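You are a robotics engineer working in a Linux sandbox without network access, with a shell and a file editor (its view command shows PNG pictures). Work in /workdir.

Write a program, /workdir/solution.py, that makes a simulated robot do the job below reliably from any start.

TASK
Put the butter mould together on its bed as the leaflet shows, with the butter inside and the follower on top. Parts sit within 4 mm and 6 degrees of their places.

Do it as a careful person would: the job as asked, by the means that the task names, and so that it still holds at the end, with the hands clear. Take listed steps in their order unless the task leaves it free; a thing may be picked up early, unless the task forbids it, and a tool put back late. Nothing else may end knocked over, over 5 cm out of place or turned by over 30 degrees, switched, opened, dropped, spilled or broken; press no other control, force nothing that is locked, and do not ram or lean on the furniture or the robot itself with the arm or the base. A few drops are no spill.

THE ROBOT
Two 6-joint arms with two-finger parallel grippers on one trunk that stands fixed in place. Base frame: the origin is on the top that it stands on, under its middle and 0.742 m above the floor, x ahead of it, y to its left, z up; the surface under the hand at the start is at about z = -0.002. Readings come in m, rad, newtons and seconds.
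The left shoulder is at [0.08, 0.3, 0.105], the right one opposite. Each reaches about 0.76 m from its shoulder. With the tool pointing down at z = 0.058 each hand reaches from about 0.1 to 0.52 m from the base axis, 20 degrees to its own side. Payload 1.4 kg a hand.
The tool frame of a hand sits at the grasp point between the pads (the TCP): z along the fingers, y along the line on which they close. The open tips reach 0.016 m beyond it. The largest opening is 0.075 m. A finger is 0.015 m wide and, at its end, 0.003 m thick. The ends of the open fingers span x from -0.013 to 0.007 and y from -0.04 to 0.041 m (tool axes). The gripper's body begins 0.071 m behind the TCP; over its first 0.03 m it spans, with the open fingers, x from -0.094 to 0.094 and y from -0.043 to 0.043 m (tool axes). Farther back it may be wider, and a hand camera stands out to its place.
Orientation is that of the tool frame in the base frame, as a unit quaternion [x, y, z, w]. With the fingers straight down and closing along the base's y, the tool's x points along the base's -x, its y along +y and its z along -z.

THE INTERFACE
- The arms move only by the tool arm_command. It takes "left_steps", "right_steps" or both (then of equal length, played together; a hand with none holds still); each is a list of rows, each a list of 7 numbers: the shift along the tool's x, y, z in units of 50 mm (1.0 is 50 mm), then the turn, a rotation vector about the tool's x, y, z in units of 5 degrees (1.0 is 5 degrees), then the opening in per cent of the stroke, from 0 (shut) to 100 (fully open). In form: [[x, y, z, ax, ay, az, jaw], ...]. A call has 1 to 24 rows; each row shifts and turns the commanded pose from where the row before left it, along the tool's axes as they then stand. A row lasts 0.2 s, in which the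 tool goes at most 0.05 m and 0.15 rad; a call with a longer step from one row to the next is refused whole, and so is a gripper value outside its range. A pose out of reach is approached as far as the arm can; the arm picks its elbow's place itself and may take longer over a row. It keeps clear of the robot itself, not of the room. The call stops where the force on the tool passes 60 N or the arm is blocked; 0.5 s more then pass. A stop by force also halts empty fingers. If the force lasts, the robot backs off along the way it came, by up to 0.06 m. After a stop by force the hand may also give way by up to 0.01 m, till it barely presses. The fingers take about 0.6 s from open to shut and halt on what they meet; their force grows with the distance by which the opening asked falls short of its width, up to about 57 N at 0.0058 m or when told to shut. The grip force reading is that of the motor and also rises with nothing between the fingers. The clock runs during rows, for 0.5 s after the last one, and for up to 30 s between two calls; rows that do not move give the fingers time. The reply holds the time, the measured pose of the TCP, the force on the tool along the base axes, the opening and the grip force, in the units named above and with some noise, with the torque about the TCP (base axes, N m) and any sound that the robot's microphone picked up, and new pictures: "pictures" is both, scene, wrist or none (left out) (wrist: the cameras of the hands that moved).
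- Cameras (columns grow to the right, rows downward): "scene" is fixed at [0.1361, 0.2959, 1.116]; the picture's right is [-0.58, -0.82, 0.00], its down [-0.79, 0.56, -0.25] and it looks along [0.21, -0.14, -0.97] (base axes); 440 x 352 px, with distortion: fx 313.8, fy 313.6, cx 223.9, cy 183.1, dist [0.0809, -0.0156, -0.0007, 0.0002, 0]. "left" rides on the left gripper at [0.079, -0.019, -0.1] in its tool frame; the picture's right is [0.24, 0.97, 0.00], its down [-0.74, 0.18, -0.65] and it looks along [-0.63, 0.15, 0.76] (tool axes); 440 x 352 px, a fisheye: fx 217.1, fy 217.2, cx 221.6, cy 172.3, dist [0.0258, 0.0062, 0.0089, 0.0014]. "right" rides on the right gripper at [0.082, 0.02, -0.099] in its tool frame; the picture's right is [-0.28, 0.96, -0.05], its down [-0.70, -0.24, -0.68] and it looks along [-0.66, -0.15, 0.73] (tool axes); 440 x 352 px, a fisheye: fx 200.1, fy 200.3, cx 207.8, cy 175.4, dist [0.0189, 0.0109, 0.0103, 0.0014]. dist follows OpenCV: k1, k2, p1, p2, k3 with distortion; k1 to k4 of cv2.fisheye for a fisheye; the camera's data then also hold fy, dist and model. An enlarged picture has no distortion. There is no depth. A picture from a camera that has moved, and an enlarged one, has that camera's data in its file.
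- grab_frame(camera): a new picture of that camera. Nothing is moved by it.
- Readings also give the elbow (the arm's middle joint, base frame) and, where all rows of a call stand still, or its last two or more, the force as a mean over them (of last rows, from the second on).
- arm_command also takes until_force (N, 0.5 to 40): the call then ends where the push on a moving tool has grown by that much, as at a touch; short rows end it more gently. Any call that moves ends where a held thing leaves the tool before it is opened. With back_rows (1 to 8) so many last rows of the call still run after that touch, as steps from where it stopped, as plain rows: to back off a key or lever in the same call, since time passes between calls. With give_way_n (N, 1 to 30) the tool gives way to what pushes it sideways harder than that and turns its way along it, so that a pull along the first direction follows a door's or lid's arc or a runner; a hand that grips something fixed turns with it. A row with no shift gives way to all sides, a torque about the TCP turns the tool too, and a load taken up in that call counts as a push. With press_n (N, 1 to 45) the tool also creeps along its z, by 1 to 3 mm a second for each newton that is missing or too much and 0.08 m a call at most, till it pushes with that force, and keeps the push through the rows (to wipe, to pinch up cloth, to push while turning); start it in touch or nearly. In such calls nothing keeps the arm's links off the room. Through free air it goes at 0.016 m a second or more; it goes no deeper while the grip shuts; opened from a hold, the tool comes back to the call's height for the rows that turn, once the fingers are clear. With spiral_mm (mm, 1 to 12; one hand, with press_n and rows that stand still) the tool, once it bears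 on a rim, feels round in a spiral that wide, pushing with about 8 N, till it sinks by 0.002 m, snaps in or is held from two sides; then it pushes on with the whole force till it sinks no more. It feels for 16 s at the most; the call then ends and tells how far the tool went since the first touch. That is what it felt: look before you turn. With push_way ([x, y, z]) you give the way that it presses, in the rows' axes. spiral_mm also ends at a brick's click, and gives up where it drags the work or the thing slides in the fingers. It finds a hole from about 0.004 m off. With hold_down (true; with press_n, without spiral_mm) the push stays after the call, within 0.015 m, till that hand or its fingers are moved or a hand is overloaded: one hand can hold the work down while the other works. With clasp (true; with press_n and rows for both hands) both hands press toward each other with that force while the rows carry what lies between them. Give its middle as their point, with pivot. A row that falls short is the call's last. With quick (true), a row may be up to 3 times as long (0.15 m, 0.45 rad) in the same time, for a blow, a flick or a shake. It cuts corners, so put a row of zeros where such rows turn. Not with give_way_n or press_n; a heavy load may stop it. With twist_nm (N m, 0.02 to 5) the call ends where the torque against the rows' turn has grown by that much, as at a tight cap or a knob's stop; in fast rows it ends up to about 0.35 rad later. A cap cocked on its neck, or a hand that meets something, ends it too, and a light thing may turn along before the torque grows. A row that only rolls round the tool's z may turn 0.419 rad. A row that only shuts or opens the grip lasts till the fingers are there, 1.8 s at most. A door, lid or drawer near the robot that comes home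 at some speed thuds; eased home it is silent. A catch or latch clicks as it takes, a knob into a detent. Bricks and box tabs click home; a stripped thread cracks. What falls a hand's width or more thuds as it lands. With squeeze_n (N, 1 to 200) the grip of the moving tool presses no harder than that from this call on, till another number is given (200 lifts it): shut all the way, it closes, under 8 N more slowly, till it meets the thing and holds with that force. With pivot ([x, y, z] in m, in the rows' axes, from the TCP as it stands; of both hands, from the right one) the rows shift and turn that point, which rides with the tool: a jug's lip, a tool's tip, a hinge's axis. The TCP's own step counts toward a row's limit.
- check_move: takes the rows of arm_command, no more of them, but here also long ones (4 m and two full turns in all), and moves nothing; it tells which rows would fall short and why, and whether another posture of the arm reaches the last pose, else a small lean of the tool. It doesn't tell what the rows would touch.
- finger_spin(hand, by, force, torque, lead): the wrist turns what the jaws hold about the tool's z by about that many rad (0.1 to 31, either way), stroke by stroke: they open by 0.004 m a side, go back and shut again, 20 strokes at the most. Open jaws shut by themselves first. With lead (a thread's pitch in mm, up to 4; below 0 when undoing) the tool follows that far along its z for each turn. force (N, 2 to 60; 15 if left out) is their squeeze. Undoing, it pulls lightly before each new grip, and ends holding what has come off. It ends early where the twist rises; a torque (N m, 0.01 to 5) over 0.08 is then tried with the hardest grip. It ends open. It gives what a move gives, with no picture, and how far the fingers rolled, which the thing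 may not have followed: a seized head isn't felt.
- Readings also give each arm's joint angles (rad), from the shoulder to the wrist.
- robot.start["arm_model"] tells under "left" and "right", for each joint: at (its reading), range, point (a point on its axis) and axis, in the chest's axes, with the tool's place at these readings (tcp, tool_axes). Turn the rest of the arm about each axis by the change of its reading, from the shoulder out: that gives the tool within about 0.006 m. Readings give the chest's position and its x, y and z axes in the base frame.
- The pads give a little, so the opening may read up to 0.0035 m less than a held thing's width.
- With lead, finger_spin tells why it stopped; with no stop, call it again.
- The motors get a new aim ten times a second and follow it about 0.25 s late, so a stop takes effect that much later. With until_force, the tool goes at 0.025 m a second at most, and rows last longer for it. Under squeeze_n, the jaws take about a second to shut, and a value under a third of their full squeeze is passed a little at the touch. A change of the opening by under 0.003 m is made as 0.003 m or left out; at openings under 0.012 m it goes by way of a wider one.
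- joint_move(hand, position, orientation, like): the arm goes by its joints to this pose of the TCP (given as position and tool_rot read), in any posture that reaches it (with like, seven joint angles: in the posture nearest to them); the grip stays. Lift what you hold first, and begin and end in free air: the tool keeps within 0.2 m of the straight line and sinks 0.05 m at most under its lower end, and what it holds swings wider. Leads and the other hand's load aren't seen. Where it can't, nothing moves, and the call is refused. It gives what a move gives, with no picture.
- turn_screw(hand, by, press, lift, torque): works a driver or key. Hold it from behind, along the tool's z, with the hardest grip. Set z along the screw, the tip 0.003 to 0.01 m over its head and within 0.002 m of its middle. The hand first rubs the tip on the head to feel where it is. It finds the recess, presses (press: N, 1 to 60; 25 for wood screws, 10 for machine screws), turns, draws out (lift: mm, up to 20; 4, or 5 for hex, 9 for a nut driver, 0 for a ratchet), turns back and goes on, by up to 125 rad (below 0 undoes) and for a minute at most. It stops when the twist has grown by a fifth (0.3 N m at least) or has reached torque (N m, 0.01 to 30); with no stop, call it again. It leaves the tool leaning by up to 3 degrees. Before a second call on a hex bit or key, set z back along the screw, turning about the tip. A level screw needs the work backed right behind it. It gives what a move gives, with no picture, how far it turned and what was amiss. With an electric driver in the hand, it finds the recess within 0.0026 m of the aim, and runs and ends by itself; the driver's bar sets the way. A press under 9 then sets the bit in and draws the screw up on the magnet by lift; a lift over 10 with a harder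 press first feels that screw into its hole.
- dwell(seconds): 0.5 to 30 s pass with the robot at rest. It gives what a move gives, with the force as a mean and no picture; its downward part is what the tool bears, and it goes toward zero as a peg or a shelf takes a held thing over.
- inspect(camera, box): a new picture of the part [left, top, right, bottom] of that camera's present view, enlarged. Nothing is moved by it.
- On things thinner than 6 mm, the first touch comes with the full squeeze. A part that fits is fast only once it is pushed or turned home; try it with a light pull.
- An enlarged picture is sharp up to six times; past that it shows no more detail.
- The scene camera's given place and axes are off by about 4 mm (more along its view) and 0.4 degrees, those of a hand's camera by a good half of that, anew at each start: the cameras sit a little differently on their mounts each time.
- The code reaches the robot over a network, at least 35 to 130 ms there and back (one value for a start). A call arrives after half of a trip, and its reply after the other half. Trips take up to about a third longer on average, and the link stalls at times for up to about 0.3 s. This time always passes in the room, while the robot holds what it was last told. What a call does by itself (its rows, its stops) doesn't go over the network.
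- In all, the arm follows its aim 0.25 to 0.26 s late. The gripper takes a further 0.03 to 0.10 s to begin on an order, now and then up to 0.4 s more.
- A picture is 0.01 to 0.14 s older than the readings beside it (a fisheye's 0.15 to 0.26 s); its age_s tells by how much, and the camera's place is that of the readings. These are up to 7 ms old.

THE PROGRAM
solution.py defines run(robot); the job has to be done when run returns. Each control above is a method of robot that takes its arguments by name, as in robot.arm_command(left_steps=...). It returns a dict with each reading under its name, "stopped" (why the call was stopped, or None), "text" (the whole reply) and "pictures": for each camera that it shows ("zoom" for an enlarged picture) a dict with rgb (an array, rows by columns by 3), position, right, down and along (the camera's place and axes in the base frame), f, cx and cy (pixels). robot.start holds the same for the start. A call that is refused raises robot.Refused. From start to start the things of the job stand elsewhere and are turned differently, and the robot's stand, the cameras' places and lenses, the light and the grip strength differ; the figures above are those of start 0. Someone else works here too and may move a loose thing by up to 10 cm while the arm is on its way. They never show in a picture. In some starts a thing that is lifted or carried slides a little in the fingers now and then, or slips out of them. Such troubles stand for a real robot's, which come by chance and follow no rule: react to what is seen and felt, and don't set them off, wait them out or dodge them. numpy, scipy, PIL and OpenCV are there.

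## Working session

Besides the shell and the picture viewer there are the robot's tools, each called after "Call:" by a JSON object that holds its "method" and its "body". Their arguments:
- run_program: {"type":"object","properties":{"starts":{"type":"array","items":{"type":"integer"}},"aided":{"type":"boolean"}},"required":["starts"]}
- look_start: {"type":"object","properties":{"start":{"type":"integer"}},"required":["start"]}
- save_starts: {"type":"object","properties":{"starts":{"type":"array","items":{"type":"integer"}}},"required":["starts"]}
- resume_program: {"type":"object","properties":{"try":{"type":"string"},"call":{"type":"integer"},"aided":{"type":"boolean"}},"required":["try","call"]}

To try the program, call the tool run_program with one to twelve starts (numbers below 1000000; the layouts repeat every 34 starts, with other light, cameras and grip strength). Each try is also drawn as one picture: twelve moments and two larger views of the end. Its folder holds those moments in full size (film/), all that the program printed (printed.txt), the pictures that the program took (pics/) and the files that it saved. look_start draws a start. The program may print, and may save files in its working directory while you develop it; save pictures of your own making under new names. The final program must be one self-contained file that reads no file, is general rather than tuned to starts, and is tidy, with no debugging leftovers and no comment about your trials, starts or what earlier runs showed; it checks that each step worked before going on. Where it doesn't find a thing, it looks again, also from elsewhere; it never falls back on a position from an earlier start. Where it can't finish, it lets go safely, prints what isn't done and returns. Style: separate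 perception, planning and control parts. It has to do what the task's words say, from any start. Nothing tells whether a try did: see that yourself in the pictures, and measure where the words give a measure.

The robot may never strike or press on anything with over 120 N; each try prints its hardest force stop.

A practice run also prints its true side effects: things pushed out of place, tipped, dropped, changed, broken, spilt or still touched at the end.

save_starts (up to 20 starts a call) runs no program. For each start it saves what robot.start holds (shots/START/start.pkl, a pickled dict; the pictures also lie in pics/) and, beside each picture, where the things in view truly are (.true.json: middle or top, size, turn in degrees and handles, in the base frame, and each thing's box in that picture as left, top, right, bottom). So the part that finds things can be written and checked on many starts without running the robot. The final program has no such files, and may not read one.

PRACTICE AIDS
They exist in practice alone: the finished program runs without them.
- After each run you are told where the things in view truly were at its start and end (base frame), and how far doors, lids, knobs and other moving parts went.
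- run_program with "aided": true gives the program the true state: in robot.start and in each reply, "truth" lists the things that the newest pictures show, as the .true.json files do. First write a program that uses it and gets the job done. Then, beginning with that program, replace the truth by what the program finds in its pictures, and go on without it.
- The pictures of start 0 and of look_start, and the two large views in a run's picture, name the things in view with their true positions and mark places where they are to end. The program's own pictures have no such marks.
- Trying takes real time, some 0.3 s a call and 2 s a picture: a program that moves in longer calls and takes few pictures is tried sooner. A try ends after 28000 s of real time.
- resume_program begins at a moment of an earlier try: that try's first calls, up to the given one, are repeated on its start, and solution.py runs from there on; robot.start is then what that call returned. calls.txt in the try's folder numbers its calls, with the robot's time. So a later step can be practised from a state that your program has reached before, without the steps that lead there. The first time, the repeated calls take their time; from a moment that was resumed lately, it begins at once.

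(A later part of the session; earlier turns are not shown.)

```bash
cd /workdir && cat src/g_room.py src/i_control.py
```

```text
# ======================================================================================
# Planning
# ======================================================================================

WIDEST = 0.075


def shortfall(value, wanted):
    return (np.maximum(wanted - value, 0) / wanted) ** 2


class Room:
    """What one arm has to keep off: table, things, the robot itself, and what lies beyond the work."""

    HEED = 0.04
    BERTHS = dict(robot=0.003, leaflet=-0.015)

    def __init__(self, scene, limb, part=None, neighbour=None):
        self.limb, self.level = limb, scene.level
        self.bodies = [body for body in scene.bodies + scene.cameras.stand if body is not part]
        self.neighbour, self.shunned = neighbour, [scene.cameras.stand[HANDS.index(limb.hand)]] + scene.of_kind("leaflet")
        work = np.concatenate([apply(body.world, body.shape.corners) for body in scene.bodies if body.kind != "leaflet"]
                              + [[other.kin.foot + (x, 0, 0) for x in (-0.05, 0.08)] for other in scene.cameras.limbs.values()])
        self.fence = ConvexHull(work[:, :2]).equations
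        self.back = scene.bed.local[:3, 1], (work @ scene.bed.local[:3, 1]).max()
        usual = np.array([0, 0.3, 1.7, 1.0, 0, 0])
        self.offsets = limb.kin.solve(limb.reading_for(limb.kin.forward(usual))) - usual

    def balls(self, q, opening, cargo=None):
        """Centres and radii of the balls that cover arm, hand and the points of a cargo, for many postures."""
        hand = self.limb.figure.hand_balls(opening)
        if cargo is not None:
            hand = np.vstack([hand, np.pad(cargo, ((0, 0), (0, 1)))])
        tools = self.limb.kin.forward(q)
        centres, radii = self.limb.figure.arm_balls(q)
        centres = np.concatenate([centres, hand[:, :3] @ tools[:, :3, :3].transpose(0, 2, 1) + tools[:, None, :3, 3]], 1)
        return np.float32(centres), np.float32(np.append(radii, hand[:, 3]))

    def outside(self, points):
        return (points[..., :2] @ self.fence[:, :2].T + self.fence[:, 2]).max(-1)

    def clearance(self, q, opening, cargo=None):
        """For each posture the narrowest gap to anything, and a cost for nearing its foot or the leaflet, or leaving the work."""
        centres, radii = self.balls(q, opening, cargo)
        big = np.flatnonzero(radii > 0.013)
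        hand = np.append(big[big >= 10], np.arange(10, len(radii), 6))
        own = (norm(centres[:, hand, None] - centres[:, None, :6]) - radii[hand, None] - radii[:6]).min((1, 2))
        gaps = np.minimum(centres[..., 2] - radii - self.level + 0.004, self.HEED)
        cramped = shortfall(gaps_between(self.shunned, centres[:, hand].reshape(-1, 3)).reshape(len(q), -1) - radii[hand], 0.03).max(1)
        for body in self.bodies:
            blocks = body.shape.blocks
            bounds = apply(body.world, list(itertools.product(*zip(blocks[..., 0].min(0), blocks[..., 1].max(0)))))
            berth, near = self.BERTHS.get(body.kind, 0), np.arange(len(radii)) > 0
            for axis in range(3):
                near = near & (np.abs(centres[..., axis] - bounds[:, axis].mean()) < np.ptp(bounds[:, axis]) / 2 + radii + berth + gaps)
            found = gaps_to(blocks, np.float32(apply(inverse(body.world), centres[near])))
            gaps[near] = np.minimum(gaps[near], found - np.broadcast_to(radii, near.shape)[near] - berth)
        gap = np.minimum(gaps.min(1), own + 0.01)
        if self.neighbour:
            mine = np.append(np.arange(10), hand)
            apart = cdist(centres[:, mine].reshape(-1, 3), self.neighbour[0]) - self.neighbour[1]
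            gap = np.minimum(gap, (apart.min(1).reshape(len(q), -1) - radii[mine]).min(1) - 0.015)
        centres, radii = centres[:, big], radii[big]
        out = np.minimum(self.outside(centres) + radii - 0.08, 0.27 + radii - centres[..., 2])
        out = np.maximum(out, 2 * (centres @ self.back[0] + radii - self.back[1] - 0.11))
        return gap, (np.maximum(out.max(1), 0) / 0.05) ** 2 + 3 * cramped

    def margin(self, q):
        """The angle left before a joint's limit, or before the wrist or the elbow goes slack."""
        q = q + self.offsets
        return np.minimum(self.limb.kin.margin(q), np.minimum(1.4 - np.abs(q[..., 4]), (q[..., 2] - 0.4) / 3))

    def bulk(self, q, opening, cargo=None):
        """The room that this arm takes in the given postures, for its neighbour to keep off."""
        centres, radii = self.balls(np.array(q), opening, cargo)
        some = (radii > 0.013) | (np.arange(len(radii)) % 5 == 0)
        return centres[:, some].reshape(-1, 3), np.tile(np.maximum(radii[some], 0.015), len(q))

    def path(self, goal, opening, cargo=None):
        """Postures along a short and free way to the goal, bred from bent versions of the straight one."""
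        start, random = self.limb.posture, np.random.default_rng(0)
        levers = np.array([0.35, 0.35, 0.3, 0.22, 0.17, 0.08])

        def postures(bends, count):
            share = (1 - np.cos(np.linspace(0, np.pi, count)))[:, None] / 2
            weights = 4 * share * (1 - share) * np.hstack([(1 - share) ** 3 * 2.5, 4 * share * (1 - share), share ** 3 * 2.5])
            return start + share * (goal - start) + weights @ bends

        def judge(bends, count):
            q = postures(bends, count)
            gap, out = (values.reshape(len(q), -1) for values in self.clearance(q.reshape(-1, 6), opening, cargo))
            steps = norm(np.gradient(q, axis=1) * levers)
            ease = np.minimum(gap[:, [0, -1]].min(1, keepdims=True) - 0.002, 0.004)
            faults = np.maximum(ease - gap, 0) + 0.2 * np.maximum(min(self.margin(q[0, [0, -1]]).min() - 0.01, 0.03) - self.margin(q), 0)
            return (steps * (1 + 25 * shortfall(gap, self.HEED) + 3 * out) + 100 * faults).sum(1), faults.any(1)

        count = int(np.clip(norm((goal - start) * levers) / 0.018, 10, 32))
        bends = np.array([np.tile(np.array([0, -1, -0.6, 0.6, 0, 0]) * lift, (3, 1)) for lift in (0, 0.06, 0.12, 0.25, 0.4)])
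        costs = judge(bends, count)[0]
        for width in (0.15, 0.1, 0.06, 0.03) + (0.5, 0.3, 0.2, 0.1, 0.05) * 4:
            best = np.argsort(costs)[:4]
            fresh = np.repeat(bends[best], 6, 0) + random.normal(size=(24, 3, 6)) * random.random((24, 1, 1)) * width * 0.35 / levers
            bends, costs = np.vstack([bends[best], fresh]), np.append(costs[best], judge(fresh, count)[0])
            if width <= 0.05 and not judge(bends[[costs.argmin()]], 3 * count)[1][0]:
                return postures(bends[costs.argmin()], 60)
        raise Trouble("no free way for the %s arm" % self.limb.hand)

    def lookout(self, points, weights, near, keep_off=None, other_eye=None, inertia=0.15):
        """A free posture from which the hand's camera sees much of the points, and how well it sees each."""
        limb, low, high = self.limb, (-1.7, -0.35, 0.9, -0.2, -1.1, -1.9), (1.7, 1.0, 2.4, 1.45, 1.1, 1.9)
        q = np.vstack([limb.posture, np.random.default_rng(len(limb.calibration.seen)).uniform(low, high, (6000, 6))])
        tools = limb.kin.forward(q)
        cameras = tools @ limb.figure.mount
        local = (points - cameras[:, None, :3, 3]) @ cameras[:, :3, :3]
        aim, far = unit(local), norm(local)
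        seen = (aim[..., 2] > 0.7) & (aim[..., 1] < -0.02) & (aim[..., 1] > -0.62)
        quality = seen * np.minimum(near / far, 1) ** 1.5 * np.clip((cameras[:, None, 2, 3] - points[:, 2]) / far / 0.6, 0, 1)
        worth = quality @ weights / weights.sum() - 0.02 * norm(q - q[0]) - 9 * (tools[:, 2, 3] < 0.14)
        worth[0] += inertia or -1
        blocked = keep_off or self.neighbour
        rough = np.concatenate([limb.kin.chain(q)[0][:, 1:], tools[:, None, :3, 3], cameras[:, None, :3, 3]], 1)
        worth -= 9 * ((cdist(rough.reshape(-1, 3), blocked[0]) - blocked[1]).reshape(len(q), -1).min(1) < 0.08)
        best = np.argsort(-worth)[:250]
        neighbour, self.neighbour = self.neighbour, blocked
        gap, out = self.clearance(q[best], WIDEST)
        self.neighbour = neighbour
        worth[best] -= 20 * shortfall(gap, 0.035) + out
        best = best[np.argsort(-worth[best])[:16]]
        for i in best:
            eye = cameras[i, :3, 3]
            hidden = shaded(eye, points, *blocked) | (cast(self.bodies, eye, points - eye)[0] > 1.02)
            worth[i] -= (quality[i] * hidden) @ weights / weights.sum()
            quality[i] *= ~hidden
            if other_eye is not None:
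                worth[i] -= 0.7 * shaded(other_eye, points, *self.bulk(q[[i]], WIDEST)) @ weights / weights.sum()
        choice = best[worth[best].argmax()]
        debug("lookout", limb.hand, choice, worth[choice], q[choice])
        return q[choice], quality[choice]


def shaded(eye, points, centres, radii):
    """Tells for each point whether one of the balls lies between it and the eye."""
    along = np.clip(unit(points - eye) @ (centres - eye).T, 0, norm(points - eye)[:, None] - 0.03)
    return (norm(unit(points - eye)[:, None] * along[..., None] - (centres - eye)) < radii).any(1)


# ======================================================================================
# Control
# ======================================================================================

class Arm:
    """Moves one arm. The soft joints stop short of their aim, so the aim is set ahead by a lead."""

    ROW_UNITS = np.array([0.05] * 3 + [5 * DEG] * 3)
    MOST_LEAD = np.array([6 * MM, 6 * MM, 8 * MM] + [1.5 * DEG] * 3)
    STIFFNESS = np.array([80, 80, 80, 10, 10, 10])      # N m for a radian, of each joint
    FRICTION = np.array([0.2, 0.42, 0.33, 0.22, 0.25, 0.21]) * DEG      # how far short of its aim a joint stops

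    def __init__(self, robot, limb, limbs):
        self.robot, self.limb, self.limbs = robot, limb, limbs
        self.aim, self.jaw = limb.stance.read, 100.0
        self.rebase()

    def braced(self, q):
        """The aims with which the joints bear the held part in these postures."""
        if not self.limb.held:
            return q
        heights = self.limb.kin.forward(q[..., None, :] + 1e-4 * np.eye(7, 6))[..., 2, :] @ self.limb.held.local[:, 3]
        return q + 9.81 * self.limb.load * (heights[..., :6] - heights[..., 6:]) / 1e-4 / self.STIFFNESS

    def rebase(self):
        """Counts from where the tool has come to rest."""
        self.target, self.lead = self.limb.stance.read, np.zeros(6)

    def aim_for(self, q, coming_from):
        """The aim with which the free arm comes to rest in a posture."""
        return self.limb.kin.forward(self.braced(q) + self.FRICTION * np.tanh((q - coming_from) / (0.15 * DEG)))

    def settle(self, before):
        """Makes good the drift of the robot's own record of the aim, after a free move from the given aim."""
        self.rebase()
        likely = self.aim_for(*self.limb.kin.solve(np.array([self.target, self.target @ inverse(self.aim) @ before])))
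        self.aim = blend(self.aim, likely, np.clip(size_of(twist_between(self.aim, likely)) / (5 * MM), 0.5, 1))

    def play(self, aims, **options):
        kin = self.limb.kin
        aims = [aim if aim is self.aim else kin.forward(np.clip(kin.solve(aim), kin.LOW, kin.HIGH)) for aim in aims]
        for first in range(0, len(aims), 24):
            some = np.array([self.aim, *aims[first:first + 24]])
            rows = [[*map(float, step), self.jaw] for step in twist_between(some[:-1], some[1:]).round(9) / self.ROW_UNITS]
            try:
                reply = self.robot.arm_command(**{self.limb.hand + "_steps": rows}, **options)
            except self.robot.Refused as refusal:
                self.rebase()
                raise Trouble(str(refusal))
            for limb in self.limbs.values():
                limb.update(reply)
            fault = reply["stopped"] or "out of reach" in reply["text"] and "a pose was out of reach"
            self.aim = self.limb.reading(reply) if fault else some[-1]
            if fault:
                self.rebase()
                raise Trouble(fault)

    def sweep(self, postures, pace=1.0):
        """Runs through joint readings, with a soft start and end."""
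        kin = self.limb.kin
        poses = kin.forward(np.clip(self.braced(postures), kin.LOW, kin.HIGH))
        poses[0] = self.aim
        steps = twist_between(poses[:-1], poses[1:])
        clock = np.append(0, np.cumsum(np.maximum(norm(steps[:, :3]) / 0.04, norm(steps[:, 3:]) / 0.14) + 1e-9)) / pace
        count = int(clock[-1]) + 3
        speeds = np.minimum(np.minimum(np.arange(count) + 1, count - np.arange(count)), 3)
        places = np.interp(np.cumsum(speeds) / speeds.sum() * clock[-1], clock, np.arange(len(poses))) - 1e-9
        aims = [blend(poses[int(at)], poses[int(at) + 1], at % 1) for at in places]
        self.play(aims + aims[-1:])
        debug("swept", self.limb.hand, len(aims), md(twist_between(self.aim, self.limb.stance.read)))
        self.settle(aims[-3])

    def visit(self, postures):
        """Goes straight from one joint reading to the next."""
        stops = [self.limb.kin.solve(self.limb.stance.read)] + postures
        self.sweep(np.concatenate([np.linspace(a, b, 30) for a, b in zip(stops, stops[1:])]))

    def travel(self, path, pace=1.0):
        """Follows a planned path of true postures."""
        limb, kin = self.limb, self.limb.kin
        ends = kin.solve(np.array([limb.stance.read, limb.reading_for(kin.forward(path[-1]))])) - path[[0, -1]]
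        self.sweep(path + np.linspace(*ends, len(path)), pace)

    def miss(self):
        """From the reading to the target, along and about the world's axes."""
        read = self.limb.stance.read
        return np.append(self.target[:3, 3] - read[:3, 3], rotvec(self.target @ inverse(read)))

    def steer(self, target, tries, within, speed=0.008):
        self.target = target
        for _ in range(tries):
            plain = self.aim_for(*self.limb.kin.solve(np.array([target, self.limb.stance.read])))
            aim = pose(turn(*self.lead[3:])[:3, :3] @ plain[:3, :3], plain[:3, 3] + self.lead[:3])
            step = twist_between(self.aim, aim)
            count = int(max(norm(step[:3]) / speed, norm(step[3:]) / speed / 8)) + 1
            self.play([blend(self.aim, aim, (k + 1) / count) for k in range(count)] + [aim])
            miss = self.miss()
            self.lead = np.clip(self.lead + miss * np.clip(size_of(miss) / (3.5 * MM), 0.35, 1), -self.MOST_LEAD, self.MOST_LEAD)
            debug("steer", md(miss), md(self.lead))
            if size_of(miss) < within:
                break

    def glide(self, tool, within=np.inf):
        """Goes straight to a true pose through free air."""
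        self.steer(self.limb.reading_for(tool), 5, within, 0.012)
        debug("glide", md(self.miss()), md(self.lead), REC.last[self.limb.hand + "_wrist_force"])
        if norm(self.miss()[:3]) > within + 7 * MM:
            raise Trouble("the %s hand is held up" % self.limb.hand)

    def ease(self, tool, stride=0.008):
        """Leads the tool to a true pose through light touches; False where something stops it."""
        start, goal = self.target, self.limb.reading_for(tool)
        way = goal[:3, 3] - start[:3, 3]
        count = int(norm(way) / stride) + 1
        for k in range(1, count + 1):
            self.steer(blend(start, goal, k / count), 3 if k == count else 1, 1.0 * MM, 0.005)
            debug("ease", k, count, md(self.miss()), md(self.lead), REC.last[self.limb.hand + "_wrist_force"])
            if norm(self.miss()[:3]) > 5.5 * MM and not self.wiggle():
                return False
        return True

    def wiggle(self):
        """Rocks the tool while it goes on pushing; True if that has freed it."""
        way, aim = unit(self.miss()[:3]), self.aim
        rocks = []
        for k in range(14):
            size = np.sin(np.pi * (k + 1) / 14)
            aside, about = (np.sin(k * rate + np.arange(3) * 2.1) * size for rate in (1.1, 0.75))
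            rocks.append(shift(*np.cross(way, aside) * 6 * MM) @ aim @ turn(*about * 1.5 * DEG))
        self.play(rocks)
        debug("wiggle", md(self.miss()), REC.last[self.limb.hand + "_wrist_force"])
        return norm(self.miss()[:3]) < 4 * MM

    def relax(self):
        """Takes the push off whatever the tool touches."""
        self.lead = np.zeros(6)
        self.steer(self.limb.stance.read, 1, np.inf)

    def open(self, width):
        jaw = float(np.clip(100 * width / WIDEST, 0, 100))
        if abs(jaw - self.jaw) > 1:
            self.jaw = jaw
            self.play([self.aim])

    def shut(self, squeeze):
        self.jaw = 0.0
        self.play([self.aim] * 3, squeeze_n=squeeze)
        for _ in range(4):
            before = self.limb.stance.opening
            self.play([self.aim])
            if before - self.limb.stance.opening < MM:
                break
        debug("shut", self.limb.stance.opening / MM, REC.last[self.limb.hand + "_finger_force"])
```

```bash
cd /workdir && cat src/e_search.py && cat dev/harness.py dev/main.py lg.sh dev/h_drop.py 2>/dev/null; ls dev
```

```text
def likeness(tints, material, ground=None):
    """From 1 for a tint, counted from the table's, that suits the material, to -1 for one that does not.

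    ground tells how well each tint suits what would be seen otherwise; by default that is the table.
    """
    if ground is None:
        ground = 2.5 - 0.5 * norm(tints / TINT_SPREADS[TABLE]) ** 2
    if material == BRASS:       # it cannot have too little blue
        tints = tints - np.maximum(tints[..., 1:2] - 0.9, 0) * TINT_AXES[:, 2] / TINT_AXES[1, 2]
    suits = -0.5 * norm((tints - TINTS[material]) / TINT_SPREADS[material]) ** 2
    return np.tanh(0.6 * (suits - np.maximum(ground, -4.5))).astype(np.float32)


class TopView:
    """A picture laid flat on the table's plane, in which things are sought by colour and silhouette."""

    STEP = 1.25 * MM

    def __init__(self, picture, level, low, high):
        self.picture, self.level, self.low, self.eye = picture, level, np.array(low, float), picture.eye
        cells = np.ceil((np.array(high) - low) / (4 * self.STEP)).astype(int)
        grid = np.stack(np.meshgrid(*(low[i] + (np.arange(cells[i]) + 0.5) * 4 * self.STEP for i in (0, 1)), level), -1)[:, :, 0]
        pixels = picture.project(grid)
        shown = picture.shows(pixels)
        shown[shown] = cast(picture.robot, self.eye, grid[shown] - self.eye)[0] < 1
        self.shown = np.kron(shown, np.ones((4, 4), bool))
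        self.tints = tint(sample(picture.smooth, cv2.resize(pixels, None, fx=4, fy=4)))
        picture.table = self.commonest(self.tints[2::4, 2::4][shown])
        self.tints -= picture.table

    @staticmethod
    def commonest(tints):
        middle = np.median(tints, 0) if len(tints) else np.zeros(3)
        for _ in range(12):
            weights = np.exp(-0.5 * (((tints - middle) / (0.3, 0.1, 0.06)) ** 2).sum(1))
            middle = (weights @ tints + 1e-9 * middle) / (weights.sum() + 1e-9)
        return middle

    def bare(self, points):
        """The share of bare table round each point."""
        plain = (norm((self.tints + (0.12, 0, 0)) / (0.38, 0.16, 0.09)) < 1) & self.shown
        return sample(np.pad(cv2.blur(np.float32(plain), (12, 12)), 1), (points - self.low) / self.STEP + 0.5)

    def paint(self, canvas, body, value, low, step):
        for hull in body.shape.hulls:
            rays = apply(body.world, hull) - self.eye
            drop = self.level - self.eye[2]
            flat = self.eye[:2] + rays[:, :2] * (drop / np.minimum(rays[:, 2:], 0.1 * drop))
            cv2.fillConvexPoly(canvas, cv2.convexHull(np.int32(((flat - low) / step - 0.5) * 8)), value, shift=3)

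    def guesses(self, bodies, known, count):
        """The likeliest poses of bodies[0], on which the other bodies ride, as (score, pose)."""
        first, shape = bodies[0], bodies[0].shape
        coarse = int(np.clip(np.sort(np.ptp(shape.corners, axis=0))[1] / (17 * self.STEP), 1, 8))
        step, corner = coarse * self.STEP, self.low - (coarse - 1) * self.STEP / 2
        free = self.shown[::coarse, ::coarse].astype(np.uint8)
        for body in known:
            self.paint(free, body, 0, corner, step)
        free = cv2.erode(free, np.ones((3, 3), np.uint8), iterations=2 // coarse)
        maps = {material: likeness(self.tints[::coarse, ::coarse], material) * free
                for material in {body.shape.materials[0] for body in bodies}}
        blobs = cv2.morphologyEx(np.uint8(np.max(list(maps.values()), 0) > 0), cv2.MORPH_OPEN, np.ones((3, 3), np.uint8))
        reach = int(shape.radius / step) + 2
        density = cv2.blur(blobs.astype(np.float32), (reach, reach)) * blobs
        saved, found = first.local, []
        for _ in range(25):
            _, most, _, seed = cv2.minMaxLoc(density)
            if most < 0.1:
                break
            cv2.circle(density, seed, int(1.5 * reach), 0, -1)
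            spot = np.append(corner + (np.array(seed) + 0.5) * step, self.level)
            found += self.match(bodies, spot, seed, maps, reach, step)
        first.local = saved
        return sorted(found, key=lambda guess: -guess[0])[:count]

    def match(self, bodies, spot, seed, maps, reach, step):
        """Slides the silhouette, in many headings, round a seed; gives the best two."""
        bodies[0].local = shift(*spot)
        top = max(apply(body.world, body.shape.corners)[:, 2].max() for body in bodies) - self.level
        smear = (spot - self.eye)[:2] * top / max(self.eye[2] - self.level - top, 0.3 * top) / 2
        smear = np.rint(np.clip(smear / step, -2 * reach, 2 * reach))
        size, slack = 2 * (reach + np.abs(smear).astype(int)) + 11, int(1.8 * reach)
        start = np.array(seed) + smear - size // 2 - slack
        windows = {material: cv2.warpAffine(values, np.column_stack([np.eye(2), -start]), tuple(size + 2 * slack))
                   for material, values in maps.items()}
        found = []
        for angle in np.arange(0, 360, 12) * DEG:
            bodies[0].local = shift(*spot) @ turn(z=angle)
            canvas = np.zeros(size[::-1], np.uint8)
            for body in bodies:
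                self.paint(canvas, body, int(body.shape.materials[0]), spot[:2] + (smear - size / 2) * step, step)
            rim = (cv2.dilate(canvas, np.ones((7, 7), np.uint8)) > 0) & (canvas == 0)
            scores = sum(cv2.matchTemplate(window, np.float32(0.65 * (canvas == material) / max((canvas > 0).sum(), 1)
                                                              - 0.35 * rim / max(rim.sum(), 1) / len(windows)), cv2.TM_CCORR)
                         for material, window in windows.items())
            _, score, _, at = cv2.minMaxLoc(scores)
            found.append((score, shift(*((np.array(at) - slack) * step)) @ bodies[0].local))
        best = max(range(len(found)), key=lambda i: found[i][0])
        other = max((found[(best + k) % len(found)] for k in range(4, len(found) - 3)), key=lambda guess: guess[0])
        return [found[best], other]


class Clues:
    """Coarse maps of a picture: how near the known things are, and the colours and edges that they leave over."""

    TIMES, DIRECTIONS = 3, 12

    def __init__(self, picture, bodies):
        self.picture, self.lens, self.bodies = picture, picture.reduced(self.TIMES), bodies
        size, block = tuple(self.lens.size), np.ones((3, 3), np.uint8)
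        self.rays = self.lens.rays(np.stack(np.meshgrid(*(np.arange(0.5, n, 2) for n in size)), -1))
        self.near = np.where(self.lens.valid, cv2.dilate(self.nearness(picture.robot), block, iterations=2), 999)
        self.tints = tint(picture.smooth) - np.float32(picture.table)
        self.ground = picture.ground = 2.5 - 0.5 * norm(self.tints / TINT_SPREADS[TABLE]) ** 2
        level = cv2.blur(picture.smooth, (9, 9)) + 10
        dx, dy = ((cv2.Sobel(picture.smooth, -1, *way) / 8 / level) @ TINT_AXES.T for way in ((1, 0), (0, 1)))
        xx, xy, yy = (cv2.resize((a * b).sum(2), size, interpolation=cv2.INTER_AREA) for a, b in ((dx, dx), (dx, dy), (dy, dy)))
        strength, angle = np.hypot(xx - yy, 2 * xy) ** 0.5, np.arctan2(2 * xy, xx - yy) / 2
        merit = np.clip(strength - 0.008, 0, None) / (strength + 0.025)
        edges = [cv2.GaussianBlur(cv2.dilate(merit * np.sin(angle - k * np.pi / self.DIRECTIONS) ** 16, block), (0, 0), 0.8)
                 for k in range(self.DIRECTIONS)]
        self.edges = np.array([layer - cv2.blur(layer, (15, 15)) / 2 - 0.08 for layer in edges])
        self.noted, self.colour = [], None

    def nearness(self, bodies):
        near = cast(bodies, self.lens.eye, self.rays.reshape(-1, 3))[0].reshape(self.rays.shape[:2])
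        return cv2.resize(np.float32(near), tuple(self.lens.size), interpolation=cv2.INTER_NEAREST)

    def direction(self, along):
        return np.rint(np.arctan2(along[..., 1], along[..., 0]) / np.pi * self.DIRECTIONS).astype(int) % self.DIRECTIONS

    def discount(self, body):
        """Takes note of a thing that hides others, and whose own colour and edges are no clues."""
        near, block = self.nearness([body]), np.ones((5, 5), np.uint8)
        own = cv2.resize(cv2.dilate(np.uint8(near > self.near), block), tuple(self.picture.size)) > 0
        self.near = np.maximum(self.near, near)
        self.noted.append(body)
        if own.any():
            unlike = norm((self.tints[own] - np.median(self.tints[own], 0)) / TINT_SPREADS[body.shape.materials[0]])
            self.ground[own] = np.maximum(self.ground[own], 0.0 if body.kind == "leaflet" else -0.5 * unlike ** 2)
            outline, drawn = Outline(self.lens, [body], self.bodies, 2.0), np.zeros(self.edges.shape, bool)
            drawn[(self.direction(outline.along), *np.rint(outline.pixels.T[::-1]).astype(int))] = True
            drawn = ndimage.maximum_filter(drawn, (3, 7, 7), mode="wrap")
            self.edges[drawn] = np.minimum(self.edges[drawn], 0.03)

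    def tune(self, shape, distance):
        """Gets ready for a shape; patches of its colour that are far too long for it do not count."""
        for body in [body for body in self.bodies if body not in self.noted]:
            self.discount(body)
        like = likeness(self.tints, shape.materials[0], self.ground)
        self.colour = cv2.resize(np.maximum(like, like / 2), tuple(self.lens.size), interpolation=cv2.INTER_AREA)
        _, labels, boxes, _ = cv2.connectedComponentsWithStats(cv2.erode(np.uint8(self.colour > 0), np.ones((3, 3), np.uint8)))
        huge = np.uint8(norm(boxes[:, 2:4]) * distance / self.lens.focal[0] > 2 * shape.radius + 0.16)[labels] * (labels > 0)
        self.colour[cv2.dilate(huge, np.ones((5, 5), np.uint8)) > 0] = 0

    def find(self, points):
        """The points' pixels, the same as indices to the maps, and whether they are in sight."""
        pixels = self.lens.project(points)
        at = tuple(np.clip(np.rint(pixels[..., i]), 0, self.lens.size[i] - 1).astype(int) for i in (1, 0))
        return pixels, at, (norm(points - self.lens.eye) - 5 * MM) * self.near[at] < 1

    def scores(self, shape, poses):
        """How much of the picture a shape would account for at each of many poses."""
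        ways, sizes, points = shape.aspects()
        aspect = (np.einsum("nj,nji->ni", self.lens.eye - poses[:, :3, 3], poses[:, :3, :3]) @ ways.T).argmax(1)
        pixels, (rows, columns), seen = self.find(points[aspect] @ poses[:, None, :3, :3].swapaxes(2, 3) + poses[:, None, None, :3, 3])
        fill = self.colour[rows[:, 0], columns[:, 0]] * seen[:, 0]
        outline = self.edges[self.direction(pixels[:, 2] - pixels[:, 1]), rows[:, 1], columns[:, 1]] * seen[:, 1]
        return fill.mean(1) * sizes[aspect] + 2.5 * outline.mean(1) * sizes[aspect] ** 0.5


class Relief:
    """The heights of the table and of all that is known to be on it."""

    STEP, LOW, CELLS = 2.5 * MM, np.array([-0.3, -0.9]), (560, 720)

    def __init__(self, bodies, level):
        self.heights = np.full(self.CELLS, level, np.float32)
        for body in bodies:
            points = apply(body.world, dots(body.shape, 1.5 * self.STEP, 1 if abs(body.world[2, 2]) > 0.95 else None))
            np.maximum.at(self.heights, self.cells(points), points[:, 2])
        self.heights = ndimage.minimum_filter(ndimage.maximum_filter(self.heights, 3), 5)

    def cells(self, points):
        return tuple(np.clip((points[..., i] - self.LOW[i]) / self.STEP, 0, self.CELLS[i] - 1).astype(int) for i in (0, 1))

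    def under(self, points):
        return self.heights[self.cells(points)]

    def hover(self, points, poses):
        """How far each pose could sink till one of its points touches."""
        placed = points @ poses[:, :3, :3].swapaxes(1, 2) + poses[:, None, :3, 3]
        return (placed[..., 2] - self.under(placed)).min(1)

    def settle(self, shape, poses, random):
        """Lets the poses sink onto what is under them, and tip where that is uneven."""
        points = dots(shape)
        poses[:, 2, 3] -= self.hover(points, poses)
        high = np.flatnonzero((points @ poses[:, 2, :3].T + poses[:, 2, 3]).min(0) > self.heights[0, 0] + 2 * MM)
        for width in np.geomspace(0.2, 0.04, 14) if len(high) else ():
            tipped = jiggled(poses[high], shape.centre, random, 0, (width, width, 0))
            tipped[:, 2, 3] -= self.hover(points, tipped)
            lower = (tipped - poses[high])[:, 2] @ (*shape.centre, 1) < 0
            poses[high[lower]] = tipped[lower]
        return poses


def jiggled(poses, centre, random, shifts, turns):
    """The poses shifted, and turned about one of their points, by chance amounts along the world's axes."""
    out = poses.copy()
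    out[:, :3, :3] = Rotation.from_rotvec(random.normal(size=(len(poses), 3)) * turns).as_matrix() @ poses[:, :3, :3]
    out[:, :3, 3] += (poses - out)[:, :3, :3] @ centre + random.normal(size=(len(poses), 3)) * shifts
    return out


def dragnet(shape, rests, clues, relief, places, random, count=8):
    """Breeds poses of a shape, resting anyhow near any of the places, that suit all the pictures at once."""
    places = np.column_stack([places, relief.under(places) + random.uniform(0.2, 1, len(places)) * np.ptp(shape.corners, axis=0).min()])
    colour = sum(clue.colour[at] * seen for clue in clues for _, at, seen in [clue.find(places)])
    weights = np.clip(colour, 0, 1.5) ** 2 + 1e-6
    patch = np.unique(np.floor(places[:, :2] / 0.1) @ (1, 100), return_inverse=True)[1]
    weights /= np.sqrt(np.bincount(patch, weights)[patch] + 5)
    seeds = places[np.append(random.choice(len(places), 9000, p=weights / weights.sum()), np.arange(5000))]
    poses, points = np.array(rests)[random.integers(len(rests), size=len(seeds))], dots(shape)
    poses[:, :3] = axis_turns(2, random.uniform(0, 2 * np.pi, len(seeds))) @ poses[:, :3]
    poses[:, :3, 3] = seeds - np.einsum("nij,nj->ni", poses[:, :3, :3], random.choice(points, (len(seeds), 3)).mean(1))
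    fresh, poses, scores = relief.settle(shape, poses, random), poses[:0], np.zeros(0)
    for width, kept in zip(np.geomspace(1, 0.2, 12), np.geomspace(300, count, 12).round().astype(int)):
        afloat = np.maximum(np.abs(relief.hover(points, fresh)) / MM - 3, 0) * 0.06
        poses, scores = np.vstack([poses, fresh]), np.append(scores, sum(clue.scores(shape, fresh) for clue in clues) - afloat)
        order = np.argsort(-scores)[:2500]
        spans = np.einsum("nij,j,nkj->nik", poses[order, :3, :3], points.std(0), poses[order, :3, :3]).reshape(-1, 9)
        marks = np.hstack([poses[order, :3] @ (*shape.centre, 1), poses[order, :3, :3] @ (shape.corners.mean(0) - shape.centre), spans])
        free, best = np.ones(len(order), bool), []
        while free.any() and len(best) < kept:
            best.append(order[free.argmax()])
            free &= norm((marks - marks[free.argmax()]) * np.repeat((0.3 + 0.5 * width, 1, 1), (3, 3, 9))) > 0.01
        poses, scores, litter = poses[best], scores[best], 1500 // kept + 5
        reach = width * random.random((litter * len(poses), 1))
        fresh = jiggled(np.repeat(poses, litter, 0), shape.centre, random, reach * (0.008, 0.008, 0.003),
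                        reach * (0.6, 0.6, 1) * 0.012 / shape.radius)
    return list(zip(scores, poses))


def colour_match(picture, body, others):
    """How well the body's colour fills its silhouette and no more (-1 to 1), and the share of it that shows."""
    pixels = picture.project(apply(body.world, body.shape.corners))
    size = np.ptp(pixels, axis=0)
    step = max(np.sqrt(size.prod()) / 50, 1.0)
    grid = np.stack(np.meshgrid(*(pixels[:, i].min() + np.arange(-4, size[i] / step + 5) * step for i in (0, 1))), -1)
    rays = picture.rays(grid.reshape(-1, 2))
    own, (near, _, which) = cast([body], picture.eye, rays)[0], cast(others + picture.robot, picture.eye, rays)
    inside, shown = (own > 0).reshape(grid.shape[:2]), picture.shows(grid)
    seen = (own > near).reshape(inside.shape) & shown
    rim = ndimage.binary_dilation(inside, iterations=4) & ~ndimage.binary_dilation(inside) & shown
    rim &= (which < 0).reshape(inside.shape)
    tints = tint(sample(picture.smooth, grid)) - picture.table
    like = likeness(tints, body.shape.materials[0], None if picture.ground is None else sample(picture.ground, grid))
    if body.kind == "butter" and norm(picture.eye - body.centre) > 0.22:      # unlike wood, its top is plain
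        heights = (picture.eye[2] + rays[:, 2] / np.maximum(own, 0.01)).reshape(inside.shape)
        top = ndimage.binary_erosion(seen & (heights > body.centre[2] + 0.018), iterations=3)
        if top.sum() > 30: debug("top", tints[top].std(0), tints[top].mean(0))
        if top.sum() > 30 and tints[top, 0].std() > 0.07:
            return -0.5, seen.sum() / (inside.sum() + 1)
    score = 0.6 * like[seen].sum() / (seen.sum() + 1) - 0.4 * like[rim].sum() / (rim.sum() + 1)
    return score, seen.sum() / (inside.sum() + 1)


class Calibration:
    """Learns where one hand truly is when its motors give a certain reading.

    The error, a twist of the tool, is linear in unknown joint offsets, sags and a misplaced foot.
    What these leave over is taken to be alike in like postures: a Gaussian process.
    """

    MASSES = np.array([1.2, 0.6, 0.4, 0.6])     # kg at elbow, wrist pitch, wrist yaw and palm
    PLAY = np.array([2.2, 0.6, 0.8, 1.0, 1.3, 1.7]) / 1000

    def __init__(self, kin):
        self.kin, self.seen, self.rows, self.values = kin, [], [], np.zeros(0)
        self.gram = np.zeros((0, 0))

    def features(self, read, load):
        q = self.kin.solve(read)
        jacobian, points = self.kin.jacobian(q), self.kin.chain(q + 1e-4 * np.eye(7, 6))
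        heights = np.column_stack([points[0][:, 1:, 2], (points[1] @ (-0.044, 0, -0.09, 1))[:, 2]]) @ self.MASSES
        weight, payload = (heights[:6] - heights[6]) / 1e-4, load * read[2, :3] @ jacobian[:3]
        soft = np.array([0, 1, 1.5, 4, 4, 4]) * 2 * DEG
        linear = np.column_stack([jacobian * 2 * DEG, jacobian * soft * weight, jacobian * soft * payload,
                                  carry(inverse(read) @ shift(*self.kin.foot)) @ np.sqrt(spread(6, 0.6)),
                                  np.append((read[:3, 3] - self.kin.foot) @ read[:3, :3], (0, 0, 0)) * 0.008,
                                  np.sqrt(spread(1.5, 0.4))])
        jitter = (jacobian * self.PLAY ** 2) @ jacobian.T + spread(0.2, 0.05)
        return q, linear, np.column_stack([jacobian * 0.15 * DEG, np.sqrt(spread(0.5, 0.1))]), jitter

    @staticmethod
    def kernel(a, b):
        return a[1] @ b[1].T + np.exp(-norm(a[0] - b[0]) / 0.8) * a[2] @ b[2].T

    def links(self, features):
        return np.concatenate([np.zeros((0, 6))] + [rows @ self.kernel(old, features) for rows, old in zip(self.rows, self.seen)])

    def error(self, read, load):
        """The expected twist from the reading to the true pose, and its covariance."""
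        features = self.features(read, load)
        links = self.links(features)
        gain = self.inverse @ links if len(links) else links
        return gain.T @ self.values, self.kernel(features, features) + features[3] - links.T @ gain

    def learn(self, read, load, true, doubt):
        """Takes in a pose, with its covariance, that a fit has made of the expected one."""
        mean, prior = self.error(read, load)
        root = np.linalg.inv(np.linalg.cholesky(prior))
        left, axes = np.linalg.eigh(root @ doubt @ root.T)
        left, axes = np.maximum(left[left < 0.9], 1e-5), axes.T[left < 0.9] @ root
        weights = np.sqrt(1 / left - 1)
        rows, features = weights[:, None] * axes, self.features(read, load)
        values = rows @ mean + rows @ (twist_between(read, true) - mean) / (1 - left)
        links = self.links(features) @ rows.T
        own = rows @ (self.kernel(features, features) + features[3]) @ rows.T + np.eye(len(rows))
        self.gram = np.block([[self.gram, links], [links.T, own]])
        self.inverse, self.values = np.linalg.inv(self.gram), np.append(self.values, values)
        self.seen.append(features)
        self.rows.append(rows)

# ---------------- dev harness ----------------
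import glob, pickle, time, os, json, io, traceback, zlib
np.set_printoptions(precision=2,suppress=True,linewidth=200)
_KITS={}
class _P(pickle.Pickler):
    def persistent_id(s,o):
        if isinstance(o,type) and globals().get(o.__name__) is o and o.__name__ not in('Rotation','ConvexHull'): return ('cls',o.__name__)
        if isinstance(o,Rec): return ('robot',)
        if s.kit is not None:
            if o is s.kit: return ('kit',float(o.scale))
            if isinstance(o,Shape):
                for k,v in s.kit.shapes.items():
                    if v is o: return ('shape',float(s.kit.scale),k)
    def reducer_override(s,o):
        if isinstance(o,Picture):
            d={k:v for k,v in o.__dict__.items() if k!='smooth'}
            return (_PicMaker,(),d)
        return NotImplemented
class _PicMaker:
    def __setstate__(s,d):
        s.__dict__.update(d);s.smooth=cv2.GaussianBlur(s.rgb.astype(np.float32),(0,0),0.7);s.__class__=Picture
class _U(pickle.Unpickler):
    def persistent_load(s,p):
        if p[0]=='cls': return globals()[p[1]]
        if p[0]=='robot': return REC
        if p[1] not in _KITS: _KITS[p[1]]=Kit(p[1])
        return _KITS[p[1]] if p[0]=='kit' else _KITS[p[1]].shapes[p[2]]
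def save(path,o,kit=None):
    b=io.BytesIO();p=_P(b);p.kit=kit;p.dump(o);open(path,'wb').write(zlib.compress(b.getvalue(),1))
Limb.setbacks=[]
def restore(path):
    return _U(io.BytesIO(zlib.decompress(open(path,'rb').read()))).load()
class Rec:
    def __init__(s,robot,n=0):
        s.r=robot;s.start=robot.start;s.Refused=robot.Refused;s.n=n;s.t=robot.start.get('time',0);s.t0=time.time();s.log=open('log.txt','w',buffering=1);s.truths=[(0,robot.start.get('truth'))];s.k=0;s.wait=0
    def __getattr__(s,name):
        f=getattr(s.r,name)
        def call(**k):
            t=time.time();r=f(**k);s.n+=1;s.wait+=time.time()-t;s.t=r.get('time',s.t);s.last=r
            if r.get('truth'): s.truths.append((s.n,r['truth']))
            if r.get('stopped'): debug('STOPPED',r['stopped'])
            if name=='arm_command' and any(w in r['text'] for w in ('short','reach','clear')): debug('TEXT',r['text'][:400].replace('\n',' | '))
            for key in r:
                if 'sound' in key and r[key]: debug('SOUND',r[key])
            return r
        return call
REC=None;VERB=[];QUIET={'ev','seek','leaf','top'}
def fmt(x):
    if isinstance(x,(float,np.floating)): return '%.2f'%x
    if isinstance(x,np.ndarray) and x.shape==(4,4): return '<%s>'%' '.join('%.1f'%v for v in [*x[:3,3]/MM,*rotvec(x)/DEG])
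    if isinstance(x,(np.ndarray,tuple,list)): return '['+' '.join(fmt(v) for v in x)+']'
    return str(x)
def md(t): return np.asarray(t)/np.array([MM]*3+[DEG]*3)
def debug(tag,*a):
    if REC is None:
        if tag in VERB or 'all' in VERB: print(tag,*map(fmt,a))
    elif tag not in QUIET: print(REC.n,'%.0f'%(time.time()-REC.t0),tag,*map(fmt,a),file=REC.log)
def debug_save(tag,o,kit):
    if REC is not None: save('%s_%04d.pkl'%(tag,REC.n),o,kit)
def report(job):
    S=job.scene;o=[]
    for p in S.bodies:
        seat,out=job.mould.entered(p)
        if seat is not None: a,g=job.mould.offset(p,seat);o.append('%s %.1f/%.1f'%(p.kind[:3],norm(a)/MM,g/DEG))
    debug('END',S.bed.local,S.kit.scale,*o)
def run(robot):
    global REC
    cfg=json.load(open('/workdir/cfg.json'))
    REC=robot=Rec(robot)
    try:
        if cfg.get('resume'):
            job=restore(glob.glob('/workdir/'+cfg['resume'])[0]);REC.n=int(cfg['resume'][-8:-4])
        else:
            job=Job(robot)
            if not cfg.get("nosurvey"): job.hands.survey()
        if cfg.get('hook'): exec(open('/workdir/dev/'+cfg['hook']).read(),dict(globals(),job=job,cfg=cfg))
        for _ in range(cfg.get('steps',job.MOST_STEPS)):
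            debug_save('ck',job,job.scene.kit)
            if cfg.get('until')=='survey' and not (job.scene.missing() and job.looks>0): break
            if cfg.get('until','survey')!='survey' and cfg['until'] not in job.mould.undone(): break
            if REC.n>cfg.get('cap',2200): debug('FAIL','cap');break
            if not job.attempt(): break
    except Exception as e:
        debug('FAIL',traceback.format_exc());print(REC.n,repr(e))
    json.dump(REC.truths,open('truth.json','w'))
    job.finish()
    if job.scene.bed: report(job)
    debug('TIME','real %.0f wait %.0f sim %.0f'%(time.time()-REC.t0,REC.wait,REC.t))
#!/bin/bash
# lg.sh run_start : key events
for r in "$@"; do echo "== $r"; grep -E "^[0-9]+ [0-9]+ (survey|explored|TROUBLE|LOST|STOPPED|SOUND|SHOVE|CLEAR|PUSH|FAIL|END|TIME${X:+|$X})" runs/${r%_*}_start${r#*_}/log.txt | cut -c1-${W:-170}; done
todo=list(cfg.get('drop','side end bar pin butter follower').split());rng=np.random.default_rng(int(os.getcwd().split('start')[-1])+cfg.get('seed',0));orig=Arm.travel
def travel(self,path,pace=1.0):
    p=self.limb.held
    if p and p.kind in todo:
        todo.remove(p.kind);orig(self,path[:int(rng.uniform(15,42))],pace);debug('DROP',p.kind,p.world)
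        self.open(WIDEST);self.play([self.aim]*3);self.shut(200);raise Trouble('dev drop')
    orig(self,path,pace)
Arm.travel=travel
a4.py
ba.py
basic.py
cal.pkl
cal2.py
det.py
det2.py
e1.py
e2.py
e3.py
e4.py
ed.py
fall.py
fingers.py
fric.py
h_chk.py
h_drop.py
h_fric.py
h_sag.py
h_short.py
harness.py
lib.py
look.py
main.py
mksv.py
pinb.py
pinfit.py
pins.py
plan.py
pshapes.py
rect.py
stat.py
syn.py
top.py
tr.py
why.py
```

```bash
cd /workdir && cat src/c_kit.py | head -130
```

```text
class Kit:
    """The mould's parts at one scale, and where they belong on the bed and in the holder.

    The bed's frame has its origin in the middle of the mould's floor, x along the grooves and
    y toward the pin holes. A part's origin is in the middle of its underside; a bar's lies under
    its head, with x toward the tip, and a pin's in its head, with z away from the tip.
    """

    MASSES = dict(side=0.14, end=0.03, bar=0.03, pin=0.05, butter=0.22, follower=0.08, block=0.08)

    def __init__(self, scale):
        self.scale, self.mm = scale, scale * MM
        spacings = dict(bed=2, holder=3, side=1.5, end=1.5, bar=1, pin=0.7, butter=2, follower=1.5, block=2)
        self.shapes = {kind: getattr(self, kind)(Shape(scale, spacing)) for kind, spacing in spacings.items()}

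    def at(self, x=0.0, y=0.0, z=0.0, degrees=0.0):
        return shift(x * self.mm, y * self.mm, z * self.mm) @ turn(z=degrees * DEG)

    def body(self, kind, local=None, parent=None):
        return Body(kind, self.shapes[kind], local, parent)

    @staticmethod
    def bed(shape):
        plate = [about(0, 269.6), (-75, 80), (-22, 0)]
        shape.box(plate, WALNUT, [[about(0, 211.6), about(y, 17.2), (-8, 1)] for y in (-37, 37)])
        bolts = list(itertools.product((-122, 122), (-60, 65)))
        for x, y in bolts:
            shape.solid([(x + 5.6 * np.sin(a), y + 5.6 * np.cos(a), z)
                         for a in np.arange(6) * np.pi / 3 for z in (0, 4)], WHITE)
        for x in (-82, 82):
            shape.hole(x, 55, 0, 5.25)
        return shape.finish(plate, *[[about(x, 12), about(y, 12), (0, 4)] for x, y in bolts])

    @staticmethod
    def holder(shape):
        plate = [about(0, 236), about(0, 156), (0, 18)]
        shape.box(plate, TEAK)
        return shape.finish(plate)

    @staticmethod
    def side(shape):
        board = [about(0, 210), about(0, 16), (0, 66)]
        mortises = [[about(x, 19.8), (-9, 9), (29.6, 44)] for x in (-82, 82)]
        dados = [[about(x, 13.4), (2, 9), (-1, 67)] for x in (-58, 58)]
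        shape.box(board, MAPLE, mortises + dados)
        return shape.finish(board)

    @staticmethod
    def end(shape):
        board = [about(0, 68.4), about(0, 12), (0, 58)]
        shape.rounded_box(board, 1.3, MAPLE)
        return shape.finish(board)

    @staticmethod
    def bar(shape):
        head, shaft = [about(0, 24), about(0, 26), (0, 24)], [(12, 121), about(0, 17.9), (0, 12)]
        shape.rounded_box(head, 2.0, TEAK)
        shape.solid(list(itertools.product(*shaft)) + list(itertools.product([127], about(0, 12.4), (2.4, 9.6))), TEAK)
        shape.hole(113, 0, 12, 4.1)
        return shape.finish(head, [(12, 127), about(0, 18), (0, 12)])

    @staticmethod
    def pin(shape):
        shape.turned([(-8, 9), (6, 9), (8, 7)], BRASS, rings=[0, 1, 2])
        shape.turned([(-52, 2), (-46, 3.5), (-8, 3.5)], BRASS, rings=[0])
        return shape.finish([about(0, 17), about(0, 17), (-8, 8)], [about(0, 7), about(0, 7), (-52, -8)])

    @staticmethod
    def butter(shape):
        pat = [about(0, 98), about(0, 53), (0, 46)]
        shape.rounded_box(pat, 5.0, BUTTER)
        return shape.finish(pat)

    @staticmethod
    def follower(shape):
        plate = [about(0, 100.8), about(0, 55.8), (0, 18)]
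        shape.rounded_box(plate, 2.0, BEECH)
        shape.turned([(18, 10.5), (41, 10.5)], BEECH)
        shape.turned([(41, 13), (43, 15), (51, 15), (53, 13)], BEECH, rings=[1, 2])
        return shape.finish(plate, [about(0, 28), about(0, 28), (18, 53)])

    @staticmethod
    def block(shape):
        block = [about(0, 90), about(0, 44), about(0, 32)]
        shape.box(block, TEAK)
        return shape.finish(block)

    def in_holder(self):
        return [("side", self.at(0, 6, 5)), ("side", self.at(0, 56, 5)),
                ("end", self.at(-55, -56, 5)), ("end", self.at(55, -56, 5))]

    def seats(self):
        """Where the parts belong on the bed, in the leaflet's order."""
        return dict(side=[self.at(0, -37, -8), self.at(0, 37, -8, 180)],
                    end=[self.at(x, 0, 0, 90) for x in (-58, 58)],
                    bar=[self.at(x, -57.5, 21.6, 90) for x in (-82, 82)],
                    pin=[self.at(x, 55.3, 41.6) for x in (-82, 82)],
                    butter=[self.at()], follower=[self.at(z=46)])

    def flips(self, kind):
        """The four half turns, none included, that leave a part's bounding box as it is."""
        middle = shift(*self.shapes[kind].centre)
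        return middle @ np.array([turn(*np.pi * axis) for axis in np.eye(4, 3)[::-1]]) @ inverse(middle)

    def symmetries(self, kind):
        if kind == "pin":
            return np.array([turn(z=k * np.pi / 12) for k in range(24)])
        return self.flips(kind)[:dict(side=1, bar=1, block=1, follower=2).get(kind, 4)]

    def lying(self, kind, x=0.0, y=0.0):
        """A thing turned by so many degrees about its x axis and then the y axis, resting on a level top."""
        turned, shape = turn(y=y * DEG) @ turn(x=x * DEG), self.shapes[kind]
        return shift(*-apply(turned, shape.centre)[:2], -apply(turned, shape.corners)[:, 2].min()) @ turned

    def rests(self, kind, fallen=False):
        """The ways in which a thing is laid out, the usual one first, and those in which it may land."""
        laid = dict(pin=[(0, -82.5), (180, 0), (0, -110), (0, -62)], block=[(0, 0), (90, 0), (0, 90)]).get(kind, [(0, 0)])
        landed = dict(side=[(90, 0), (-90, 0)], end=[(90, 0), (0, 90)], bar=[(90, 2), (-90, 2), (180, 6)],
                      butter=[(90, 0), (0, 90)], follower=[(90, 0), (111, 0), (180, 0)]).get(kind, [])
        return [self.lying(kind, *degrees) for degrees in laid + landed * fallen]


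def leaflet(scale, foot):
    """A card that leans back, toward the y of its foot's pose, with the room for its prop behind it."""
    shape = Shape(scale, 6)
    shape.box([about(0, 420), (0, 2), (0, 306)], WHITE)
    return Body("leaflet", shape.finish([about(0, 424), (0, 110), (0, 308)]), foot @ turn(x=-30 * DEG))
```

```bash
cd /workdir && X="LEG|BRING|DROP" W=200 ./lg.sh 025_343 | tail -42
```

```text
416 568 TROUBLE the left hand is held up
426 580 LEG end left 1.24 <-3.7 0.0 50.2 0.0 160.0 -0.0> <408.8 164.4 -0.6 -8.5 8.6 -98.0> <264.6 78.3 18.9 0.0 0.0 -14.5>
438 595 TROUBLE the left hand is held up
449 608 LEG end right 1.73 <-3.5 0.0 49.5 173.9 0.0 -46.6> <388.4 50.5 0.6 -12.0 13.3 -97.2> <264.4 77.4 18.9 0.0 0.0 165.5>
475 632 BRING False 0.73 <-3.1 0.6 43.1 173.1 -0.5 -46.6> <264.4 77.4 18.9 0.0 0.0 165.5>
476 634 DROP end <386.8 50.0 121.1 -3.3 4.8 -109.2>
480 637 TROUBLE dev drop
482 638 LOST end <386.1 49.7 129.4 -2.6 4.7 -109.3>
515 663 explored []
515 665 LEG end right 5.62 <15.2 -0.0 47.4 -163.1 0.0 76.1> <404.1 165.8 1.1 -11.6 13.1 -97.0> <140.0 170.0 -5.3 -0.0 -0.0 -150.0>
537 691 BRING False 3.66 <14.2 0.1 46.7 162.1 -0.5 -76.0> <200.0 320.0 -5.3 -0.0 -0.0 -105.0>
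561 722 LEG end left 0.76 <10.8 0.0 50.7 179.3 0.0 -15.7> <200.1 319.6 -4.8 -0.2 -0.2 -105.2> <294.8 195.3 18.9 0.0 0.0 165.5>
581 744 BRING False 0.43 <11.6 0.1 49.2 -179.1 0.0 14.8> <295.1 196.2 18.9 0.0 0.0 165.5>
628 806 LEG end left 11.08 <-26.1 11.0 30.4 89.8 7.9 7.9> <449.8 47.9 19.6 58.9 -83.7 -83.2> <353.4 -113.6 136.9 44.8 -131.7 -84.6>
652 834 BRING True 8.26 <-27.4 12.0 30.4 89.5 8.2 7.3> <392.0 -62.8 126.6 0.8 165.9 31.1>
680 875 BRING False 2.88 <13.6 0.0 12.4 -0.3 -40.0 0.2> <110.0 110.0 55.6 155.9 -90.0 -0.0>
708 906 LEG end left 0.04 <-2.4 0.0 10.1 15.7 0.0 179.3> <110.4 111.0 55.7 155.8 -89.6 -0.4> <264.6 78.3 79.8 178.6 -22.7 0.0>
727 927 BRING False 0.02 <-3.4 0.2 9.0 15.2 0.3 179.2> <264.6 78.3 79.8 178.6 -22.7 -0.0>
774 987 LEG bar right 1.41 <-3.4 0.0 20.3 0.0 170.0 0.0> <332.2 -252.6 -5.4 -0.4 -0.2 7.0> <183.5 72.8 41.7 0.0 0.0 -14.5>
795 1007 BRING False 1.54 <-4.5 0.7 21.2 1.0 170.0 -1.7> <183.5 72.8 41.7 0.0 0.0 -14.5>
798 1012 DROP bar <312.8 -170.6 150.3 7.8 -11.0 24.8>
802 1016 TROUBLE dev drop
804 1017 LOST bar <314.2 -171.1 153.9 8.0 -11.4 24.4>
837 1042 explored []
837 1043 LEG bar right 2.20 <1.3 0.0 20.3 179.3 0.0 -15.7> <476.4 -89.3 -6.0 0.3 -0.0 164.4> <169.2 76.4 41.7 0.0 0.0 -14.5>
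858 1068 BRING False 1.50 <0.4 -0.4 18.5 -178.5 -0.5 15.1> <183.5 72.8 41.7 0.0 0.0 -14.5>
896 1118 PUSH bar 16.82 left 0.50
921 1151 LEG bar right 7.26 <102.1 -10.7 6.3 10.7 122.0 122.0> <270.6 -49.1 8.0 -88.8 18.0 -14.8> <357.7 118.9 133.7 -25.3 20.5 -25.0>
945 1181 BRING True 6.96 <101.6 -10.3 6.4 10.3 121.9 122.1> <387.3 32.7 128.0 -42.5 34.4 -17.7>
975 1229 BRING False 0.36 <-5.3 -0.1 18.3 -0.1 149.9 0.0> <171.7 -174.4 -5.3 0.0 0.0 -15.0>
1003 1276 TROUBLE the hands cannot get at what comes next
1011 1293 TROUBLE the hands cannot get at what comes next
1019 1310 TROUBLE the hands cannot get at what comes next
1027 1327 TROUBLE the hands cannot get at what comes next
1036 1345 TROUBLE the hands cannot get at what comes next
1043 1360 TROUBLE the hands cannot get at what comes next
1051 1375 TROUBLE the hands cannot get at what comes next
1058 1391 TROUBLE the hands cannot get at what comes next
1065 1407 TROUBLE the hands cannot get at what comes next
1073 1418 FAIL Traceback (most recent call last):
1079 1428 END <279.7 136.8 17.8 -0.0 -0.0 -104.5> 1.05 sid 0.7/0.3 end 0.7/0.5 sid 1.0/0.3 end 1.1/0.3 bar 1.2/1.5
1079 1428 TIME real 1428 wait 1165 sim 1090
```

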